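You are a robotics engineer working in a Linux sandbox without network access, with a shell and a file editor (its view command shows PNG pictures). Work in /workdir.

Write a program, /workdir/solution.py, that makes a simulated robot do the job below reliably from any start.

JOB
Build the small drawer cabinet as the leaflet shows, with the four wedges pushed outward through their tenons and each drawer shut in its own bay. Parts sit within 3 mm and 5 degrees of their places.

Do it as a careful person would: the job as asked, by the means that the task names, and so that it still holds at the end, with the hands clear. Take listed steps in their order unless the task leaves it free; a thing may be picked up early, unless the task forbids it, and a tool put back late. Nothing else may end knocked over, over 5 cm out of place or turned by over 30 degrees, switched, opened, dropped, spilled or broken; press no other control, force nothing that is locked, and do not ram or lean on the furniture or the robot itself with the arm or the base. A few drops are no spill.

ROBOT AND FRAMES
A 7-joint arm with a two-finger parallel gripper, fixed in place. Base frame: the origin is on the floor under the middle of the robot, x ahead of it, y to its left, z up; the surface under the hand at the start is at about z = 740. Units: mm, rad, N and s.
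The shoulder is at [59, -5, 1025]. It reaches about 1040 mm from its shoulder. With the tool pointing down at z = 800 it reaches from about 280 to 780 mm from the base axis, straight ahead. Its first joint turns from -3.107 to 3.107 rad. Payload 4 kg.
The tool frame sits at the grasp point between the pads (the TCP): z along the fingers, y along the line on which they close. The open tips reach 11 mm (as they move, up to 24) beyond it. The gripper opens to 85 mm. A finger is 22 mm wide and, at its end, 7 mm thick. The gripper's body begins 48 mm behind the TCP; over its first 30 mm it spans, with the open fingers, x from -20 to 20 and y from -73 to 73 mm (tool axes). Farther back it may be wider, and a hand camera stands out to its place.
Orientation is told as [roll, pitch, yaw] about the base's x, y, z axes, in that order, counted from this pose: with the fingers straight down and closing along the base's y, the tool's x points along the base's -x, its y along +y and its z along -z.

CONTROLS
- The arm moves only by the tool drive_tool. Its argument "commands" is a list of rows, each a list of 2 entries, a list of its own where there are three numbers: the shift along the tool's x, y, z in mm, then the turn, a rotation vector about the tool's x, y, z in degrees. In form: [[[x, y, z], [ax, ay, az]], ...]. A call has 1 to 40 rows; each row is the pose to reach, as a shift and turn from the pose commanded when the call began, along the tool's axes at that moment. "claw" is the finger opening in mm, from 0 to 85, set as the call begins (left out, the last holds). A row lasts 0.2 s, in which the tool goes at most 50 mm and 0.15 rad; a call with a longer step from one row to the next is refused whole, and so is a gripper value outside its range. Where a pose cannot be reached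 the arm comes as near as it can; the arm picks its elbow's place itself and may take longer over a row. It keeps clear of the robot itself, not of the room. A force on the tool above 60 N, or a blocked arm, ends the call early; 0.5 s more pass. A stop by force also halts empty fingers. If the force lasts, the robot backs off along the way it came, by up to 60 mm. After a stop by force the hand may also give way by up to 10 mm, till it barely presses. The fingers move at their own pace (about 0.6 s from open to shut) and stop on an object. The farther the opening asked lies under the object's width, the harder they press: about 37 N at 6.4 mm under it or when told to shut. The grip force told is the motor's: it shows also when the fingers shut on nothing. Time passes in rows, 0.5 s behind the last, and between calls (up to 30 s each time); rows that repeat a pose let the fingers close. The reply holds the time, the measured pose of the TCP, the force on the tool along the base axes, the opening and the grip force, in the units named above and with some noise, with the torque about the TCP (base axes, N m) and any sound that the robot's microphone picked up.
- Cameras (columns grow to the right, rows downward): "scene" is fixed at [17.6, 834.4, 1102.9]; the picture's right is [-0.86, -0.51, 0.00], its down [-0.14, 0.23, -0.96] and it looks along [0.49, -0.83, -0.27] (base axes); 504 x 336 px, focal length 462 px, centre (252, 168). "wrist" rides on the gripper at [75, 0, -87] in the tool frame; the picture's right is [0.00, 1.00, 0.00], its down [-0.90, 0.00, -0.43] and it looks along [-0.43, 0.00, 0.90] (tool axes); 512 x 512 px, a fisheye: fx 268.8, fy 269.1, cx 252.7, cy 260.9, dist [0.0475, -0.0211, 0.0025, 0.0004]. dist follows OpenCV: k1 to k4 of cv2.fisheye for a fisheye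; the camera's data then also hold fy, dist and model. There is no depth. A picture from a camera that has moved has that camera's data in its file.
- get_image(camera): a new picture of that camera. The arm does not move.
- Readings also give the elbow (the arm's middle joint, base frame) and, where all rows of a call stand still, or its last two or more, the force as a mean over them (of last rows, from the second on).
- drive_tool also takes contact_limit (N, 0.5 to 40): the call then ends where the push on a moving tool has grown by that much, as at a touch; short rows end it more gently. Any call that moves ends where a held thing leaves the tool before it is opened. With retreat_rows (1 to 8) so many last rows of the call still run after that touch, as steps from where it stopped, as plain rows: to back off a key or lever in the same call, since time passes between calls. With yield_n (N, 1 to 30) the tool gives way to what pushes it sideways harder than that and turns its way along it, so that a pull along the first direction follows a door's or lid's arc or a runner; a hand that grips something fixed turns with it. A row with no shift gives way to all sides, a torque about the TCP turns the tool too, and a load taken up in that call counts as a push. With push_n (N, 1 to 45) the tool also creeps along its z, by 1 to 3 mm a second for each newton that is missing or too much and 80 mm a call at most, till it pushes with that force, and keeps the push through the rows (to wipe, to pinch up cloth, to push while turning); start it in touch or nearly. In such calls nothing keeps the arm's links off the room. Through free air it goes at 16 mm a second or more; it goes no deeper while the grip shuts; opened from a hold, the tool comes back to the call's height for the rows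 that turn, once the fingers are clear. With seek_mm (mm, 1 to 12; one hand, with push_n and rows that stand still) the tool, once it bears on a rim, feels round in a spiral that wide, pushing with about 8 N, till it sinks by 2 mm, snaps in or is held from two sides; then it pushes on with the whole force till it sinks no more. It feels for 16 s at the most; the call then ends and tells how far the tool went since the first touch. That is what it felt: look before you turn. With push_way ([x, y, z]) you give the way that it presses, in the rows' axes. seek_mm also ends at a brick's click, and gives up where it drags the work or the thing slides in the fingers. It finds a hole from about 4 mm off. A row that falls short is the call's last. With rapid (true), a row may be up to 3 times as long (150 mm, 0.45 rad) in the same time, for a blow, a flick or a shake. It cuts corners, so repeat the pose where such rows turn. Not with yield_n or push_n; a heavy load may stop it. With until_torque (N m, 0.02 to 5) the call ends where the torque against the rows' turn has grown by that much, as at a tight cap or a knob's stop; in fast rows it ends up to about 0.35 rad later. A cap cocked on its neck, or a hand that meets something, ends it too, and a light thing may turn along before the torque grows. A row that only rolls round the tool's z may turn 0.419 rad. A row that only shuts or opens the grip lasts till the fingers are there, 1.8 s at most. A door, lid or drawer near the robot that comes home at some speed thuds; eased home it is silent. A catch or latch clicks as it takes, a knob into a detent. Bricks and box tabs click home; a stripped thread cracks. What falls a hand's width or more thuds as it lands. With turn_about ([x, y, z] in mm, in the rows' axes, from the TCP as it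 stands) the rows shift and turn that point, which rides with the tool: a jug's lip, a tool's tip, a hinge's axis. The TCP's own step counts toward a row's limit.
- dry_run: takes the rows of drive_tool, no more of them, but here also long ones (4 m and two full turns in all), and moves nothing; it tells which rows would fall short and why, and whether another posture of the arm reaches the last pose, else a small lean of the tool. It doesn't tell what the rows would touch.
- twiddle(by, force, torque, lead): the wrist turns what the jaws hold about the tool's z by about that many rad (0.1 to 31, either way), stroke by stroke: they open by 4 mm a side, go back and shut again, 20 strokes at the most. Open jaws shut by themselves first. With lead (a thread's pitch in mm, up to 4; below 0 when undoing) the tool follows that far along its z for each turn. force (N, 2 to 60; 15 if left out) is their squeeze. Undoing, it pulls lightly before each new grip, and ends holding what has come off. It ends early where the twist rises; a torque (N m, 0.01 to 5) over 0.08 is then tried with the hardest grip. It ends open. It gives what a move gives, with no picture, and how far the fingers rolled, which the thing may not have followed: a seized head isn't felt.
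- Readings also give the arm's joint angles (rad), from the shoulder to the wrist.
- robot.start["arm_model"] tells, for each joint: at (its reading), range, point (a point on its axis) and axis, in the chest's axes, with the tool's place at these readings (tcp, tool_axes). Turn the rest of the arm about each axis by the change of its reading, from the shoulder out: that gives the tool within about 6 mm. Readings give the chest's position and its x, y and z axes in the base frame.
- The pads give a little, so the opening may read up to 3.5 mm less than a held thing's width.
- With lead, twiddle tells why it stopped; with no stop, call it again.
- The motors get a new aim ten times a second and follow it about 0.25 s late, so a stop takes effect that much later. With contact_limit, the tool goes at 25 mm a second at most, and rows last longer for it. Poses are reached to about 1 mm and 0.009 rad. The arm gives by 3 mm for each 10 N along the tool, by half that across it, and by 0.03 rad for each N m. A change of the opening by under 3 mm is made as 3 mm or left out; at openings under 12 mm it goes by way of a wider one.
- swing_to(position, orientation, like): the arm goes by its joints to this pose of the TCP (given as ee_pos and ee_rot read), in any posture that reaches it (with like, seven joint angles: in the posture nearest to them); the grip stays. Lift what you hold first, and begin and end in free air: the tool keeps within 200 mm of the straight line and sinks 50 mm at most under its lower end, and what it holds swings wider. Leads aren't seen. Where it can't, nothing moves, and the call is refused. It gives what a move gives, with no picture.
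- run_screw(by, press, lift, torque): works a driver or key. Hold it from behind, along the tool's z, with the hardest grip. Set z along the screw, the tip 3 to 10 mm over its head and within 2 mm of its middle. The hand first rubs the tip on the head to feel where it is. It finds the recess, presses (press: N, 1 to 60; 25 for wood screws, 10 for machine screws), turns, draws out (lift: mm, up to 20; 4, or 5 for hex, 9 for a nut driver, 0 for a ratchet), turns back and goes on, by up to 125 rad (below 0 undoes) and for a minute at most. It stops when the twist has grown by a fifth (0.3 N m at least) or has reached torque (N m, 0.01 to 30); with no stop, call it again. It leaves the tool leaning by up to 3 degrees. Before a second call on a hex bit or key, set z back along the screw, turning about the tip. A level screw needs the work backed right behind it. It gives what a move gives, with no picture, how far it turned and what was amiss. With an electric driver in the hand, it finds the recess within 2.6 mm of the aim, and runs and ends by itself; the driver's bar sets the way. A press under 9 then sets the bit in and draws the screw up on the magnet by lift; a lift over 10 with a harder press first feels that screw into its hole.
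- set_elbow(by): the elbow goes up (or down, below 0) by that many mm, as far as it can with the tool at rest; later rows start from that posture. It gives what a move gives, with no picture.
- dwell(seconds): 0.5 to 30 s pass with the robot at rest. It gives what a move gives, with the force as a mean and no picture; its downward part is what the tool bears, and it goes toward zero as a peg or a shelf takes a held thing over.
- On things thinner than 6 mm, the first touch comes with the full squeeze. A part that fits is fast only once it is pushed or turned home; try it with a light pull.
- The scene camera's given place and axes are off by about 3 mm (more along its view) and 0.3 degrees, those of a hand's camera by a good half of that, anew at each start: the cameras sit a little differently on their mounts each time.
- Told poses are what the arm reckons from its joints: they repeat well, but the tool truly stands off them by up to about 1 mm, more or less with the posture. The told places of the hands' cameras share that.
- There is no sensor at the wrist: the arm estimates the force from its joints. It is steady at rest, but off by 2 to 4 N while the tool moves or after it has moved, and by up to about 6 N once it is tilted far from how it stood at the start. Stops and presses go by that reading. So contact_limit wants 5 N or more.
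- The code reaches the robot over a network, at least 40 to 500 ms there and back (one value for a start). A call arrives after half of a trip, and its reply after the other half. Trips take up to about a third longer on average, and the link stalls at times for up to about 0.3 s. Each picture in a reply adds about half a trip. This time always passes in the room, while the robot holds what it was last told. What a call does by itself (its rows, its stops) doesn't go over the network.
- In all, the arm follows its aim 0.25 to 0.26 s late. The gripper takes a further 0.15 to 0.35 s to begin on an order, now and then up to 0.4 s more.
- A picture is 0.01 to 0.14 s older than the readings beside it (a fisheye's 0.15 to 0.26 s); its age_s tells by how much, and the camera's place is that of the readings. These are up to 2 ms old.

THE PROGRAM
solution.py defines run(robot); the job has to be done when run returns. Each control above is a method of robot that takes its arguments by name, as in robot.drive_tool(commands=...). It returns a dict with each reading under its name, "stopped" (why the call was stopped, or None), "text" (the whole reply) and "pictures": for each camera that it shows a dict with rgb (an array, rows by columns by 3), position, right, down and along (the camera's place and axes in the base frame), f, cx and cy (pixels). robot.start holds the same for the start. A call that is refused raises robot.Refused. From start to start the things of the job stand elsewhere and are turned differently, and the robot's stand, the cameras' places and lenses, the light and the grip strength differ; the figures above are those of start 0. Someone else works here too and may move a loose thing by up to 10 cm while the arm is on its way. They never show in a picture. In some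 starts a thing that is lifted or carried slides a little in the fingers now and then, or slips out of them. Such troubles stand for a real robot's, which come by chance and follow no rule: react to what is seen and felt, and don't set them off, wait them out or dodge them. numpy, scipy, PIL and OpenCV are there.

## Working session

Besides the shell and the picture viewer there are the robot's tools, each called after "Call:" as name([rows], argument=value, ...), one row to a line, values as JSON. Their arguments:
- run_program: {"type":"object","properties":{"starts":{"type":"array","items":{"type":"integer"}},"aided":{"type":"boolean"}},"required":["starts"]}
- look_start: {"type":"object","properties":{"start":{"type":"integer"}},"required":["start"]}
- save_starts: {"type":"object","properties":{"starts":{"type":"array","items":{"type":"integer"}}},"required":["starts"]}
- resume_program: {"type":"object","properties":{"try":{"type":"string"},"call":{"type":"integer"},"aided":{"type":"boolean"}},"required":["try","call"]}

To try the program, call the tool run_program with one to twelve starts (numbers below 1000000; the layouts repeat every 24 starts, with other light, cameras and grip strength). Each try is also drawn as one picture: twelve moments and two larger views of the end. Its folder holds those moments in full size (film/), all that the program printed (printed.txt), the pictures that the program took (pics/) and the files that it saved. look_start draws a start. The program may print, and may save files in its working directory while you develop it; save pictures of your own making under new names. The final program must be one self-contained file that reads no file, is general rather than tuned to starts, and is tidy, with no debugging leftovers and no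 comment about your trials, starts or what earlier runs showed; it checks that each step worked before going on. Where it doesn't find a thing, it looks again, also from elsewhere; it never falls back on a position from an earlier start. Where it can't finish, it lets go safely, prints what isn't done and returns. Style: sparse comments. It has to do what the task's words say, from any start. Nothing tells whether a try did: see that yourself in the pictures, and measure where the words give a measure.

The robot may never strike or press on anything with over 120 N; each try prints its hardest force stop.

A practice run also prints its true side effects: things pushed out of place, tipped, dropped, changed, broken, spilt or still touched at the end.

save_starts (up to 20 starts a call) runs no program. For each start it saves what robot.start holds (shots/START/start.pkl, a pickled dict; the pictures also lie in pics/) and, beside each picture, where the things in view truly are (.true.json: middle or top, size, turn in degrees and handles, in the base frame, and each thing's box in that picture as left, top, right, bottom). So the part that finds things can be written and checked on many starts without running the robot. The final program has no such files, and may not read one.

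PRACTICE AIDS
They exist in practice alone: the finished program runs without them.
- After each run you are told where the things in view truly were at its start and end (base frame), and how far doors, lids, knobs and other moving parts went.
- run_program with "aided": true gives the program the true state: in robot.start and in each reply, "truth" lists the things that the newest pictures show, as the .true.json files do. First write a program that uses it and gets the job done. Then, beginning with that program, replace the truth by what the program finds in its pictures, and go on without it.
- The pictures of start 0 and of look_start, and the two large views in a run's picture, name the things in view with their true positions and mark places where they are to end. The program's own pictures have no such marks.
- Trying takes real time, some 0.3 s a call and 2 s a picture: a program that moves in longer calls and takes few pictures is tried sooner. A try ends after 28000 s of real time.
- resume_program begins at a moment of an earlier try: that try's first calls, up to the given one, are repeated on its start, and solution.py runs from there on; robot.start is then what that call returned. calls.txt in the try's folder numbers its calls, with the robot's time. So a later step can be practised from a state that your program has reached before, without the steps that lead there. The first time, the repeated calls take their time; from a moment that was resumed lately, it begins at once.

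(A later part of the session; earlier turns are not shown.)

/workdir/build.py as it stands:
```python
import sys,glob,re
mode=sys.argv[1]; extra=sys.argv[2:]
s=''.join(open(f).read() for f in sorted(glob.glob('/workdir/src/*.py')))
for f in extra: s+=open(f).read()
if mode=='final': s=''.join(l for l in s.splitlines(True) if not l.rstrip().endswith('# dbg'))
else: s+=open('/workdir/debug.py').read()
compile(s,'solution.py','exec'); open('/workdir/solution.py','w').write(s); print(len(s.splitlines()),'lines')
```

Call:
run_program(starts=[12,13,14,15,16,17,18,19,20,21,22,23], aided=true)

```text
start 12: the program ran to its end; ended at 827 s after 240 calls; force stops 0; side effects: none; picture: runs/023_start12/film.png
truly, at the start (base frame, mm): cabinet plinth middle [488.0, 223.0, 752.0], turned -42.0 degrees; left cabinet side middle [242.0, 570.0, 850.0], turned -45.0 degrees; right cabinet side middle [277.0, 535.0, 850.0], turned -45.0 degrees; white back panel middle [585.0, 330.0, 822.0], turned -45.0 degrees; brown divider middle [314.0, 498.0, 775.0], turned -45.0 degrees; brown divider middle [345.0, 467.0, 775.0], turned -45.0 degrees; brown divider middle [376.0, 436.0, 775.0], turned -45.0 degrees; brown divider middle [407.0, 405.0, 775.0], turned -45.0 degrees; lipped shelf middle [635.0, -46.0, 751.0], turned -52.0 degrees; lipped shelf middle [732.0, 29.0, 751.0], turned -42.0 degrees; crested top board middle [775.0, 167.0, 769.0], turned -48.0 degrees; dark wedge middle [574.0, 590.0, 748.0], turned 169.0 degrees; dark wedge middle [423.0, 148.0, 748.0], turned -59.0 degrees; dark wedge middle [511.0, 56.0, 748.0], turned -140.0 degrees; blue drawer middle [285.0, 713.0, 760.0], turned 147.0 degrees; red drawer middle [210.0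, 398.0, 760.0], turned 71.0 degrees
truly, at the end (base frame, mm): cabinet plinth middle [486.0, 223.0, 760.0], turned -25.0 degrees; left cabinet side middle [242.0, 570.0, 850.0], turned -45.0 degrees; right cabinet side middle [593.0, 173.0, 851.0], turned -25.0 degrees; white back panel middle [585.0, 330.0, 822.0], turned -45.0 degrees; brown divider middle [314.0, 498.0, 775.0], turned -45.0 degrees; brown divider middle [345.0, 467.0, 775.0], turned -45.0 degrees; brown divider middle [376.0, 436.0, 775.0], turned -45.0 degrees; brown divider middle [407.0, 405.0, 775.0], turned -45.0 degrees; lipped shelf middle [635.0, -46.0, 751.0], turned -52.0 degrees; lipped shelf middle [732.0, 29.0, 751.0], turned -42.0 degrees; crested top board middle [775.0, 167.0, 769.0], turned -48.0 degrees; dark wedge middle [574.0, 590.0, 748.0], turned 169.0 degrees; dark wedge middle [380.0, 215.0, 749.0], turned -58.0 degrees; dark wedge middle [511.0, 56.0, 748.0], turned -140.0 degrees; dark wedge middle [646.0, 412.0, 748.0], turned -13.0 degrees; blue drawer middle [285.0, 713.0, 760.0], turned 147.0 degrees
solution.py:1704: UserWarning: Gimbal lock detected. Setting third angle to zero since it is not possible to uniquely determine all angles.
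  if self.examine(thing):
Stopped: the right side has left its place. Not done: right side, left side, back, bottom divider, bottom divider, lower shelf, lower divider, upper shelf, upper divider, top, wedge, wedge, wedge, wedge, blue drawer, red drawer, yellow drawer

start 13: the program ran to its end; ended at 1019 s after 458 calls; force stops 0; side effects: none; picture: runs/023_start13/film.png
truly, at the start (base frame, mm): cabinet plinth middle [518.0, 311.0, 752.0], turned -51.0 degrees; left cabinet side middle [242.0, 641.0, 850.0], turned -45.0 degrees; right cabinet side middle [277.0, 605.0, 850.0], turned -45.0 degrees; white back panel middle [585.0, 401.0, 822.0], turned -45.0 degrees; brown divider middle [314.0, 569.0, 775.0], turned -45.0 degrees; brown divider middle [345.0, 537.0, 775.0], turned -45.0 degrees; brown divider middle [376.0, 506.0, 775.0], turned -45.0 degrees; brown divider middle [407.0, 475.0, 775.0], turned -45.0 degrees; lipped shelf middle [634.0, 45.0, 751.0], turned -43.0 degrees; lipped shelf middle [701.0, 123.0, 751.0], turned -45.0 degrees; crested top board middle [802.0, 186.0, 769.0], turned -47.0 degrees; dark wedge middle [339.0, 340.0, 748.0], turned -95.0 degrees; dark wedge middle [287.0, 373.0, 748.0], turned 104.0 degrees; dark wedge middle [425.0, 243.0, 748.0], turned 142.0 degrees; blue drawer middle [251.0, 452.0, 760.0], turned 135.0 degrees; red drawer middle [101.0, 631.0, 760.0], turned 126.0 degrees
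truly, at the end (base frame, mm): cabinet plinth middle [518.0, 311.0, 752.0], turned -51.0 degrees; left cabinet side middle [452.0, 393.0, 850.0], turned -51.0 degrees; right cabinet side middle [585.0, 230.0, 850.0], turned -51.0 degrees; brown divider middle [517.0, 310.0, 891.0], turned -51.0 degrees; brown divider middle [517.0, 310.0, 836.0], turned -51.0 degrees; lipped shelf middle [514.0, 308.0, 872.0], turned -51.0 degrees; lipped shelf middle [515.0, 308.0, 817.0], turned -51.0 degrees; crested top board middle [519.0, 311.0, 945.0], turned -51.0 degrees; dark wedge middle [568.0, 219.0, 936.0], turned -51.0 degrees; dark wedge middle [439.0, 378.0, 936.0], turned 129.0 degrees; dark wedge middle [598.0, 246.0, 936.0], turned -51.0 degrees; dark wedge middle [469.0, 403.0, 936.0], turned 129.0 degrees; blue drawer middle [465.0, 357.0, 784.0], turned -51.0 degrees; red drawer middle [510.0, 303.0, 784.0], turned -51.0 degrees; yellow drawer middle [553.0, 250.0, 784.0], turned -51.0 degrees

start 14: the program ran to its end; ended at 620 s after 301 calls; force stops 0; side effects: none; picture: runs/023_start14/film.png
truly, at the start (base frame, mm): cabinet plinth middle [565.0, 257.0, 752.0], turned -47.0 degrees; left cabinet side middle [312.0, 570.0, 850.0], turned -45.0 degrees; right cabinet side middle [348.0, 535.0, 850.0], turned -45.0 degrees; white back panel middle [655.0, 330.0, 822.0], turned -45.0 degrees; brown divider middle [385.0, 498.0, 775.0], turned -45.0 degrees; brown divider middle [416.0, 467.0, 775.0], turned -45.0 degrees; brown divider middle [447.0, 436.0, 775.0], turned -45.0 degrees; brown divider middle [478.0, 405.0, 775.0], turned -45.0 degrees; lipped shelf middle [714.0, -28.0, 751.0], turned -44.0 degrees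; lipped shelf middle [808.0, 18.0, 751.0], turned -46.0 degrees; crested top board middle [886.0, 115.0, 769.0], turned -42.0 degrees; dark wedge middle [407.0, 238.0, 748.0], turned -168.0 degrees; dark wedge middle [274.0, 366.0, 748.0], turned 157.0 degrees; dark wedge middle [521.0, 100.0, 748.0], turned -120.0 degrees; dark wedge middle [677.0, 142.0, 748.0], turned -123.0 degrees; blue drawer middle [184.0, 511.0, 760.0], turned 124.0 degrees
truly, at the end (base frame, mm): cabinet plinth middle [534.0, 233.0, 752.0], turned -48.0 degrees; left cabinet side middle [464.0, 311.0, 851.0], turned -48.0 degrees; right cabinet side middle [604.0, 155.0, 851.0], turned -48.0 degrees; brown divider middle [533.0, 232.0, 891.0], turned -48.0 degrees; brown divider middle [509.0, 257.0, 781.0], turned -48.0 degrees; brown divider middle [555.0, 206.0, 781.0], turned -48.0 degrees; brown divider middle [533.0, 232.0, 836.0], turned -48.0 degrees; lipped shelf middle [530.0, 230.0, 818.0], turned -48.0 degrees; lipped shelf middle [530.0, 230.0, 873.0], turned -48.0 degrees; crested top board middle [534.0, 233.0, 945.0], turned -48.0 degrees; dark wedge middle [407.0, 238.0, 748.0], turned -168.0 degrees; dark wedge middle [617.0, 171.0, 936.0], turned -48.0 degrees; dark wedge middle [521.0, 100.0, 748.0], turned -120.0 degrees; dark wedge middle [599.0, 77.0, 748.0], turned 165.0 degrees; blue drawer middle [184.0, 511.0, 760.0], turned 124.0 degrees; red drawer middle [671.0, 508.0, 760.0], turned -128.0 degrees
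Stopped: there is no way to move the wedge on. Not done: wedge, wedge, wedge, blue drawer, red drawer, yellow drawer

start 15: the program ran to its end; ended at 1038 s after 500 calls; force stops 0; side effects: none; picture: runs/023_start15/film.png
truly, at the start (base frame, mm): cabinet plinth middle [553.0, 136.0, 752.0], turned -42.0 degrees; left cabinet side middle [277.0, 464.0, 850.0], turned -45.0 degrees; right cabinet side middle [312.0, 429.0, 850.0], turned -45.0 degrees; white back panel middle [620.0, 224.0, 822.0], turned -45.0 degrees; brown divider middle [349.0, 392.0, 775.0], turned -45.0 degrees; brown divider middle [380.0, 361.0, 775.0], turned -45.0 degrees; brown divider middle [411.0, 330.0, 775.0], turned -45.0 degrees; brown divider middle [443.0, 298.0, 775.0], turned -45.0 degrees; lipped shelf middle [690.0, -187.0, 751.0], turned 140.0 degrees; lipped shelf middle [758.0, -79.0, 751.0], turned -45.0 degrees; crested top board middle [872.0, 40.0, 769.0], turned -52.0 degrees; dark wedge middle [278.0, 363.0, 748.0], turned 136.0 degrees; dark wedge middle [477.0, 79.0, 748.0], turned -51.0 degrees; dark wedge middle [366.0, 99.0, 748.0], turned 174.0 degrees; dark wedge middle [551.0, -41.0, 748.0], turned -70.0 degrees; blue drawer middle [650.0, 332.0, 760.0], turned 78.0 degrees
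truly, at the end (base frame, mm): cabinet plinth middle [553.0, 136.0, 752.0], turned -42.0 degrees; left cabinet side middle [475.0, 207.0, 851.0], turned -42.0 degrees; right cabinet side middle [632.0, 66.0, 850.0], turned -42.0 degrees; lipped shelf middle [550.0, 133.0, 873.0], turned -42.0 degrees; lipped shelf middle [550.0, 133.0, 818.0], turned -42.0 degrees; crested top board middle [554.0, 137.0, 945.0], turned -42.0 degrees; dark wedge middle [464.0, 191.0, 936.0], turned 138.0 degrees; dark wedge middle [616.0, 54.0, 936.0], turned -42.0 degrees; dark wedge middle [491.0, 220.0, 936.0], turned 138.0 degrees; dark wedge middle [643.0, 83.0, 936.0], turned -42.0 degrees; blue drawer middle [494.0, 175.0, 784.0], turned -42.0 degrees; red drawer middle [546.0, 128.0, 784.0], turned -42.0 degrees; yellow drawer middle [597.0, 81.0, 784.0], turned -42.0 degrees

start 16: the program ran to its end; ended at 427 s after 112 calls; force stops 0; side effects: none; picture: runs/023_start16/film.png
truly, at the start (base frame, mm): cabinet plinth middle [582.0, 258.0, 752.0], turned -47.0 degrees; left cabinet side middle [348.0, 605.0, 850.0], turned -45.0 degrees; right cabinet side middle [383.0, 570.0, 850.0], turned -45.0 degrees; white back panel middle [691.0, 366.0, 822.0], turned -45.0 degrees; brown divider middle [420.0, 533.0, 775.0], turned -45.0 degrees; brown divider middle [451.0, 502.0, 775.0], turned -45.0 degrees; brown divider middle [482.0, 471.0, 775.0], turned -45.0 degrees; brown divider middle [513.0, 440.0, 775.0], turned -45.0 degrees; lipped shelf middle [705.0, 10.0, 751.0], turned 124.0 degrees; lipped shelf middle [783.0, 104.0, 751.0], turned -46.0 degrees; crested top board middle [928.0, 173.0, 769.0], turned -57.0 degrees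; dark wedge middle [594.0, 397.0, 748.0], turned -85.0 degrees; dark wedge middle [378.0, 331.0, 748.0], turned 131.0 degrees; dark wedge middle [425.0, 250.0, 748.0], turned -60.0 degrees; dark wedge middle [430.0, 368.0, 748.0], turned -153.0 degrees; blue drawer middle [241.0, 537.0, 760.0], turned 58.0 degrees
truly, at the end (base frame, mm): cabinet plinth middle [582.0, 258.0, 752.0], turned -47.0 degrees; left cabinet side middle [486.0, 312.0, 861.0], turned -47.0 degrees; right cabinet side middle [630.0, 158.0, 861.0], turned -48.0 degrees; white back panel middle [594.0, 267.0, 836.0], turned -47.0 degrees; brown divider middle [420.0, 533.0, 775.0], turned -45.0 degrees; brown divider middle [451.0, 502.0, 775.0], turned -45.0 degrees; brown divider middle [482.0, 471.0, 775.0], turned -45.0 degrees; brown divider middle [513.0, 440.0, 775.0], turned -45.0 degrees; lipped shelf middle [705.0, 10.0, 751.0], turned 124.0 degrees; lipped shelf middle [783.0, 104.0, 751.0], turned -46.0 degrees; crested top board middle [928.0, 173.0, 769.0], turned -57.0 degrees; dark wedge middle [335.0, 483.0, 748.0], turned 165.0 degrees; dark wedge middle [378.0, 331.0, 748.0], turned 131.0 degrees; dark wedge middle [425.0, 250.0, 748.0], turned -60.0 degrees; dark wedge middle [430.0, 368.0, 748.0], turned -153.0 degrees; blue drawer middle [241.0, 537.0, 760.0], turned 58.0 degrees
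Stopped: the cabinet is not where it was. Not done: back, bottom divider, bottom divider, lower shelf, lower divider, upper shelf, upper divider, top, wedge, wedge, wedge, wedge, blue drawer, red drawer, yellow drawer

start 17: the program ran to its end; ended at 1146 s after 507 calls; force stops 0; side effects: none; picture: runs/023_start17/film.png
truly, at the start (base frame, mm): cabinet plinth middle [533.0, 254.0, 752.0], turned -43.0 degrees; left cabinet side middle [277.0, 605.0, 850.0], turned -45.0 degrees; right cabinet side middle [312.0, 570.0, 850.0], turned -45.0 degrees; white back panel middle [620.0, 366.0, 822.0], turned -45.0 degrees; brown divider middle [349.0, 533.0, 775.0], turned -45.0 degrees; brown divider middle [380.0, 502.0, 775.0], turned -45.0 degrees; brown divider middle [411.0, 471.0, 775.0], turned -45.0 degrees; brown divider middle [443.0, 440.0, 775.0], turned -45.0 degrees; lipped shelf middle [640.0, 8.0, 751.0], turned -49.0 degrees; lipped shelf middle [755.0, 62.0, 751.0], turned -37.0 degrees; crested top board middle [828.0, 208.0, 769.0], turned -38.0 degrees; dark wedge middle [358.0, 277.0, 748.0], turned 43.0 degrees; dark wedge middle [344.0, 348.0, 748.0], turned -150.0 degrees; dark wedge middle [405.0, 210.0, 748.0], turned 122.0 degrees; blue drawer middle [206.0, 636.0, 760.0], turned -3.0 degrees; red drawer middle [271.0, 410.0, 760.0], turned 117.0 degrees
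truly, at the end (base frame, mm): cabinet plinth middle [533.0, 254.0, 752.0], turned -43.0 degrees; left cabinet side middle [455.0, 325.0, 850.0], turned -43.0 degrees; right cabinet side middle [610.0, 183.0, 850.0], turned -42.0 degrees; brown divider middle [531.0, 252.0, 891.0], turned -43.0 degrees; brown divider middle [530.0, 252.0, 836.0], turned -43.0 degrees; lipped shelf middle [529.0, 249.0, 817.0], turned -43.0 degrees; lipped shelf middle [528.0, 249.0, 872.0], turned -43.0 degrees; crested top board middle [532.0, 254.0, 945.0], turned -42.0 degrees; dark wedge middle [594.0, 170.0, 936.0], turned -42.0 degrees; dark wedge middle [470.0, 338.0, 936.0], turned 138.0 degrees; dark wedge middle [443.0, 308.0, 936.0], turned 138.0 degrees; dark wedge middle [621.0, 200.0, 936.0], turned -42.0 degrees; blue drawer middle [474.0, 291.0, 784.0], turned -43.0 degrees; red drawer middle [524.0, 245.0, 784.0], turned -43.0 degrees; yellow drawer middle [576.0, 198.0, 784.0], turned -43.0 degrees

start 18: the program ran to its end; ended at 904 s after 386 calls; force stops 0; side effects: none; picture: runs/023_start18/film.png
truly, at the start (base frame, mm): cabinet plinth middle [629.0, 155.0, 752.0], turned -44.0 degrees; left cabinet side middle [348.0, 464.0, 850.0], turned -45.0 degrees; right cabinet side middle [383.0, 429.0, 850.0], turned -45.0 degrees; white back panel middle [691.0, 224.0, 822.0], turned -45.0 degrees; brown divider middle [420.0, 392.0, 775.0], turned -45.0 degrees; brown divider middle [451.0, 361.0, 775.0], turned -45.0 degrees; brown divider middle [482.0, 330.0, 775.0], turned -45.0 degrees; brown divider middle [513.0, 298.0, 775.0], turned -45.0 degrees; lipped shelf middle [740.0, -124.0, 751.0], turned -45.0 degrees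; lipped shelf middle [841.0, -72.0, 751.0], turned -43.0 degrees; crested top board middle [912.0, 68.0, 769.0], turned -44.0 degrees; dark wedge middle [387.0, 229.0, 748.0], turned 66.0 degrees; dark wedge middle [646.0, 7.0, 748.0], turned 107.0 degrees; dark wedge middle [464.0, 99.0, 748.0], turned 92.0 degrees; blue drawer middle [266.0, 325.0, 760.0], turned -22.0 degrees; red drawer middle [225.0, 464.0, 760.0], turned -6.0 degrees
truly, at the end (base frame, mm): cabinet plinth middle [629.0, 155.0, 752.0], turned -44.0 degrees; left cabinet side middle [554.0, 229.0, 850.0], turned -44.0 degrees; right cabinet side middle [705.0, 81.0, 851.0], turned -44.0 degrees; brown divider middle [628.0, 154.0, 891.0], turned -45.0 degrees; brown divider middle [629.0, 154.0, 836.0], turned -44.0 degrees; brown divider middle [602.0, 177.0, 781.0], turned -44.0 degrees; brown divider middle [652.0, 129.0, 781.0], turned -44.0 degrees; lipped shelf middle [625.0, 151.0, 818.0], turned -44.0 degrees; lipped shelf middle [626.0, 151.0, 873.0], turned -45.0 degrees; crested top board middle [629.0, 155.0, 945.0], turned -44.0 degrees; dark wedge middle [732.0, 289.0, 748.0], turned -161.0 degrees; dark wedge middle [387.0, 229.0, 748.0], turned 66.0 degrees; dark wedge middle [646.0, 7.0, 748.0], turned 107.0 degrees; dark wedge middle [716.0, 98.0, 936.0], turned -44.0 degrees; blue drawer middle [266.0, 325.0, 760.0], turned -22.0 degrees; red drawer middle [225.0, 464.0, 760.0], turned -6.0 degrees
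solution.py:1898: UserWarning: Gimbal lock detected. Setting third angle to zero since it is not possible to uniquely determine all angles.
  self.fetch(thing, site)
Stopped: the wedge has moved. Not done: wedge, wedge, wedge, blue drawer, red drawer, yellow drawer

start 19: the program ran to its end; ended at 1374 s after 469 calls; force stops 0; side effects: none; picture: runs/023_start19/film.png
truly, at the start (base frame, mm): cabinet plinth middle [568.0, 342.0, 752.0], turned -31.0 degrees; left cabinet side middle [312.0, 641.0, 850.0], turned -45.0 degrees; right cabinet side middle [348.0, 605.0, 850.0], turned -45.0 degrees; white back panel middle [655.0, 401.0, 822.0], turned -45.0 degrees; brown divider middle [385.0, 569.0, 775.0], turned -45.0 degrees; brown divider middle [416.0, 537.0, 775.0], turned -45.0 degrees; brown divider middle [447.0, 506.0, 775.0], turned -45.0 degrees; brown divider middle [478.0, 475.0, 775.0], turned -45.0 degrees; lipped shelf middle [711.0, 18.0, 751.0], turned -47.0 degrees; lipped shelf middle [782.0, 117.0, 751.0], turned -48.0 degrees; crested top board middle [896.0, 172.0, 769.0], turned -44.0 degrees; dark wedge middle [400.0, 321.0, 748.0], turned 91.0 degrees; dark wedge middle [467.0, 262.0, 748.0], turned -27.0 degrees; dark wedge middle [512.0, 216.0, 748.0], turned 4.0 degrees; dark wedge middle [548.0, 163.0, 748.0], turned -65.0 degrees; blue drawer middle [728.0, 606.0, 760.0], turned 111.0 degrees
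truly, at the end (base frame, mm): cabinet plinth middle [568.0, 341.0, 752.0], turned -31.0 degrees; left cabinet side middle [477.0, 395.0, 850.0], turned -31.0 degrees; right cabinet side middle [658.0, 287.0, 851.0], turned -31.0 degrees; brown divider middle [565.0, 337.0, 836.0], turned 149.0 degrees; lipped shelf middle [564.0, 336.0, 873.0], turned -31.0 degrees; lipped shelf middle [563.0, 334.0, 818.0], turned -31.0 degrees; crested top board middle [567.0, 341.0, 945.0], turned -31.0 degrees; dark wedge middle [470.0, 376.0, 936.0], turned 149.0 degrees; dark wedge middle [664.0, 307.0, 936.0], turned -30.0 degrees; dark wedge middle [491.0, 410.0, 936.0], turned 149.0 degrees; dark wedge middle [645.0, 271.0, 936.0], turned -30.0 degrees; blue drawer middle [502.0, 366.0, 784.0], turned -31.0 degrees; red drawer middle [561.0, 331.0, 784.0], turned -31.0 degrees; yellow drawer middle [620.0, 295.0, 784.0], turned -31.0 degrees
Stopped: the cabinet is not where it was. Not done: yellow drawer

start 20: the program ran to its end; ended at 1121 s after 462 calls; force stops 0; side effects: none; picture: runs/023_start20/film.png
truly, at the start (base frame, mm): cabinet plinth middle [540.0, 285.0, 752.0], turned -43.0 degrees; left cabinet side middle [277.0, 605.0, 850.0], turned -45.0 degrees; right cabinet side middle [312.0, 570.0, 850.0], turned -45.0 degrees; white back panel middle [620.0, 366.0, 822.0], turned -45.0 degrees; brown divider middle [349.0, 533.0, 775.0], turned -45.0 degrees; brown divider middle [380.0, 502.0, 775.0], turned -45.0 degrees; brown divider middle [411.0, 471.0, 775.0], turned -45.0 degrees; brown divider middle [443.0, 440.0, 775.0], turned -45.0 degrees; lipped shelf middle [659.0, 10.0, 751.0], turned -45.0 degrees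; lipped shelf middle [734.0, 94.0, 751.0], turned -50.0 degrees; crested top board middle [840.0, 185.0, 769.0], turned -54.0 degrees; dark wedge middle [361.0, 225.0, 748.0], turned -59.0 degrees; dark wedge middle [387.0, 296.0, 748.0], turned 162.0 degrees; dark wedge middle [466.0, 189.0, 748.0], turned 74.0 degrees; blue drawer middle [151.0, 575.0, 760.0], turned -27.0 degrees; red drawer middle [259.0, 437.0, 760.0], turned 100.0 degrees
truly, at the end (base frame, mm): cabinet plinth middle [540.0, 285.0, 752.0], turned -43.0 degrees; left cabinet side middle [462.0, 356.0, 851.0], turned -43.0 degrees; right cabinet side middle [617.0, 213.0, 851.0], turned -43.0 degrees; brown divider middle [538.0, 283.0, 891.0], turned -42.0 degrees; brown divider middle [536.0, 281.0, 836.0], turned 137.0 degrees; lipped shelf middle [536.0, 280.0, 873.0], turned -43.0 degrees; lipped shelf middle [534.0, 279.0, 818.0], turned -43.0 degrees; crested top board middle [539.0, 284.0, 945.0], turned -43.0 degrees; dark wedge middle [602.0, 200.0, 936.0], turned -43.0 degrees; dark wedge middle [478.0, 368.0, 936.0], turned 137.0 degrees; dark wedge middle [451.0, 338.0, 936.0], turned 137.0 degrees; dark wedge middle [628.0, 230.0, 936.0], turned -43.0 degrees; blue drawer middle [481.0, 322.0, 784.0], turned -42.0 degrees; red drawer middle [532.0, 275.0, 784.0], turned -43.0 degrees; yellow drawer middle [581.0, 228.0, 784.0], turned -42.0 degrees

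start 21: the program ran to its end; ended at 670 s after 221 calls; force stops 0; side effects: none; picture: runs/023_start21/film.png
truly, at the start (base frame, mm): cabinet plinth middle [638.0, 242.0, 752.0], turned -45.0 degrees; left cabinet side middle [383.0, 570.0, 850.0], turned -45.0 degrees; right cabinet side middle [419.0, 535.0, 850.0], turned -45.0 degrees; white back panel middle [726.0, 330.0, 822.0], turned -45.0 degrees; brown divider middle [455.0, 498.0, 775.0], turned -45.0 degrees; brown divider middle [486.0, 467.0, 775.0], turned -45.0 degrees; brown divider middle [518.0, 436.0, 775.0], turned -45.0 degrees; brown divider middle [549.0, 404.0, 775.0], turned -45.0 degrees; lipped shelf middle [762.0, -39.0, 751.0], turned 127.0 degrees; lipped shelf middle [834.0, 65.0, 751.0], turned -49.0 degrees; crested top board middle [957.0, 110.0, 769.0], turned -45.0 degrees; dark wedge middle [748.0, 470.0, 748.0], turned 179.0 degrees; dark wedge middle [585.0, 170.0, 748.0], turned 153.0 degrees; dark wedge middle [703.0, 293.0, 748.0], turned -48.0 degrees; dark wedge middle [612.0, 88.0, 748.0], turned 167.0 degrees; blue drawer middle [275.0, 505.0, 760.0], turned 87.0 degrees
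truly, at the end (base frame, mm): cabinet plinth middle [638.0, 242.0, 752.0], turned -45.0 degrees; left cabinet side middle [559.0, 321.0, 851.0], turned -45.0 degrees; right cabinet side middle [713.0, 168.0, 851.0], turned -45.0 degrees; white back panel middle [665.0, 269.0, 840.0], turned -45.0 degrees; brown divider middle [455.0, 498.0, 775.0], turned -45.0 degrees; brown divider middle [612.0, 265.0, 781.0], turned -45.0 degrees; brown divider middle [661.0, 216.0, 781.0], turned -45.0 degrees; brown divider middle [583.0, 129.0, 765.0], turned 75.0 degrees; lipped shelf middle [762.0, -39.0, 751.0], turned 127.0 degrees; lipped shelf middle [623.0, 229.0, 818.0], turned -49.0 degrees; crested top board middle [957.0, 110.0, 769.0], turned -45.0 degrees; dark wedge middle [748.0, 470.0, 748.0], turned 179.0 degrees; dark wedge middle [585.0, 170.0, 748.0], turned 153.0 degrees; dark wedge middle [459.0, 325.0, 748.0], turned -105.0 degrees; dark wedge middle [612.0, 88.0, 748.0], turned 167.0 degrees; blue drawer middle [275.0, 505.0, 760.0], turned 87.0 degrees
Stopped: the cabinet is not where it was. Not done: lower divider, upper shelf, upper divider, top, wedge, wedge, wedge, wedge, blue drawer, red drawer, yellow drawer

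start 22: the program ran to its end; ended at 848 s after 418 calls; force stops 0; side effects: none; picture: runs/023_start22/film.png
truly, at the start (base frame, mm): cabinet plinth middle [565.0, 211.0, 752.0], turned -45.0 degrees; left cabinet side middle [277.0, 535.0, 850.0], turned -45.0 degrees; right cabinet side middle [312.0, 499.0, 850.0], turned -45.0 degrees; white back panel middle [620.0, 295.0, 822.0], turned -45.0 degrees; brown divider middle [349.0, 463.0, 775.0], turned -45.0 degrees; brown divider middle [380.0, 431.0, 775.0], turned -45.0 degrees; brown divider middle [411.0, 400.0, 775.0], turned -45.0 degrees; brown divider middle [443.0, 369.0, 775.0], turned -45.0 degrees; lipped shelf middle [692.0, -89.0, 751.0], turned -39.0 degrees; lipped shelf middle [736.0, 17.0, 751.0], turned -45.0 degrees; crested top board middle [834.0, 85.0, 769.0], turned -45.0 degrees; dark wedge middle [475.0, 79.0, 748.0], turned -71.0 degrees; dark wedge middle [356.0, 223.0, 748.0], turned -53.0 degrees; dark wedge middle [414.0, 152.0, 748.0], turned -101.0 degrees; dark wedge middle [563.0, -11.0, 748.0], turned -51.0 degrees; blue drawer middle [293.0, 303.0, 760.0], turned -79.0 degrees
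truly, at the end (base frame, mm): cabinet plinth middle [566.0, 212.0, 752.0], turned -45.0 degrees; left cabinet side middle [492.0, 286.0, 851.0], turned -45.0 degrees; right cabinet side middle [641.0, 138.0, 850.0], turned -45.0 degrees; brown divider middle [565.0, 211.0, 836.0], turned -45.0 degrees; brown divider middle [540.0, 234.0, 781.0], turned -45.0 degrees; brown divider middle [589.0, 186.0, 781.0], turned -45.0 degrees; lipped shelf middle [563.0, 209.0, 873.0], turned -45.0 degrees; lipped shelf middle [563.0, 209.0, 818.0], turned -45.0 degrees; crested top board middle [567.0, 213.0, 945.0], turned -45.0 degrees; dark wedge middle [508.0, 298.0, 936.0], turned 136.0 degrees; blue drawer middle [293.0, 303.0, 760.0], turned -79.0 degrees; red drawer middle [372.0, 703.0, 760.0], turned 139.0 degrees; yellow drawer middle [502.0, 458.0, 760.0], turned 78.0 degrees; door catch carton middle [76.0, 592.0, 748.0], turned 39.0 degrees; polish tin middle [164.0, 680.0, 748.0], turned -55.0 degrees
Stopped: 459.109172374146 is not a number from -400 to 400. Not done: blue drawer, red drawer, yellow drawer

start 23: the program ran to its end; ended at 1195 s after 531 calls; force stops 0; side effects: none; picture: runs/023_start23/film.png
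truly, at the start (base frame, mm): cabinet plinth middle [572.0, 241.0, 752.0], turned 138.0 degrees; left cabinet side middle [348.0, 605.0, 850.0], turned -45.0 degrees; right cabinet side middle [383.0, 570.0, 850.0], turned -45.0 degrees; white back panel middle [691.0, 366.0, 822.0], turned -45.0 degrees; brown divider middle [420.0, 533.0, 775.0], turned -45.0 degrees; brown divider middle [451.0, 502.0, 775.0], turned -45.0 degrees; brown divider middle [482.0, 471.0, 775.0], turned -45.0 degrees; brown divider middle [513.0, 440.0, 775.0], turned -45.0 degrees; lipped shelf middle [739.0, 19.0, 751.0], turned -45.0 degrees; lipped shelf middle [807.0, 87.0, 751.0], turned -45.0 degrees; crested top board middle [943.0, 138.0, 769.0], turned 142.0 degrees; dark wedge middle [406.0, 260.0, 748.0], turned -159.0 degrees; dark wedge middle [364.0, 445.0, 748.0], turned -16.0 degrees; dark wedge middle [650.0, 311.0, 748.0], turned -2.0 degrees; dark wedge middle [738.0, 231.0, 748.0], turned 83.0 degrees; blue drawer middle [432.0, 731.0, 760.0], turned 68.0 degrees
truly, at the end (base frame, mm): cabinet plinth middle [572.0, 242.0, 752.0], turned -45.0 degrees; left cabinet side middle [498.0, 316.0, 850.0], turned -45.0 degrees; right cabinet side middle [647.0, 168.0, 850.0], turned -45.0 degrees; brown divider middle [571.0, 240.0, 891.0], turned -45.0 degrees; brown divider middle [571.0, 241.0, 836.0], turned -45.0 degrees; lipped shelf middle [569.0, 238.0, 817.0], turned -45.0 degrees; lipped shelf middle [569.0, 238.0, 872.0], turned -44.0 degrees; crested top board middle [573.0, 242.0, 945.0], turned 135.0 degrees; dark wedge middle [486.0, 300.0, 936.0], turned 135.0 degrees; dark wedge middle [514.0, 328.0, 936.0], turned 136.0 degrees; dark wedge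 middle [659.0, 184.0, 936.0], turned -45.0 degrees; dark wedge middle [631.0, 157.0, 936.0], turned -45.0 degrees; blue drawer middle [515.0, 282.0, 784.0], turned -45.0 degrees; red drawer middle [564.0, 234.0, 784.0], turned -44.0 degrees; yellow drawer middle [613.0, 185.0, 784.0], turned -45.0 degrees
```

```bash
cd /workdir && ls && wc -l src/* && ls runs | tail -20 && cat mk.sh && cat nt.sh && cat rs.sh
```

```text
base0.py
base1.py
build.py
debug.py
dev.py
ed.py
ev.py
fin.py
leaf.py
lib0.py
mk.sh
mont.py
mv.py
nt.sh
pics
r
rs.sh
runs
shots
solution.py
src
start0
tab.py
tmp
tr.py
   378 src/a_geom.py
   205 src/b_see.py
   188 src/c_find.py
   280 src/d_arm.py
   366 src/e_plan.py
   408 src/f_hand.py
   379 src/g_job.py
  2204 total
022_start0
022_start2
022_start3
022_start5
022_start6
022_start7
022_start8
022_start9
023_start12
023_start13
023_start14
023_start15
023_start16
023_start17
023_start18
023_start19
023_start20
023_start21
023_start22
023_start23
#!/bin/bash
cd /workdir && python3 build.py dbg && sed -i "s/^LIMIT = 99/LIMIT = ${1:-99}/" solution.py
#!/bin/bash
# nt.sh run from to
awk -v a=${2:-0} -v b=${3:-9999} '{n=substr($1,2)+0} /^\[/{on=(n>=a&&n<=b)} on' /workdir/runs/$1/notes.txt | sed -E 's/ +/ /g; s/\[ /[/g; s/ \]/]/g; s/stopped in row ([0-9]+): the force on the tool changed by as much as was asked; the commanded pose now lies on the row.s line, as far along as the tool got/touch row \1/; s/([0-9])\. /\1 /g; s/ tilt / t/g' | grep -v '^ *~\|^ *File\|^ *\^' | cut -c1-${W:-220}
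#!/bin/bash
# rs.sh run stage [limit]: build a solution that resumes from a saved state
cd /workdir && ./mk.sh ${3:-99} && python3 - <<P
import base64
open('solution.py','a').write("import base64\nSTATE = pickle.loads(base64.b64decode(%r))\n" % base64.b64encode(open('runs/$1/state_%02d.pkl' % $2,'rb').read()))
P
grep "CHECKPOINT $2 " runs/$1/notes.txt
```

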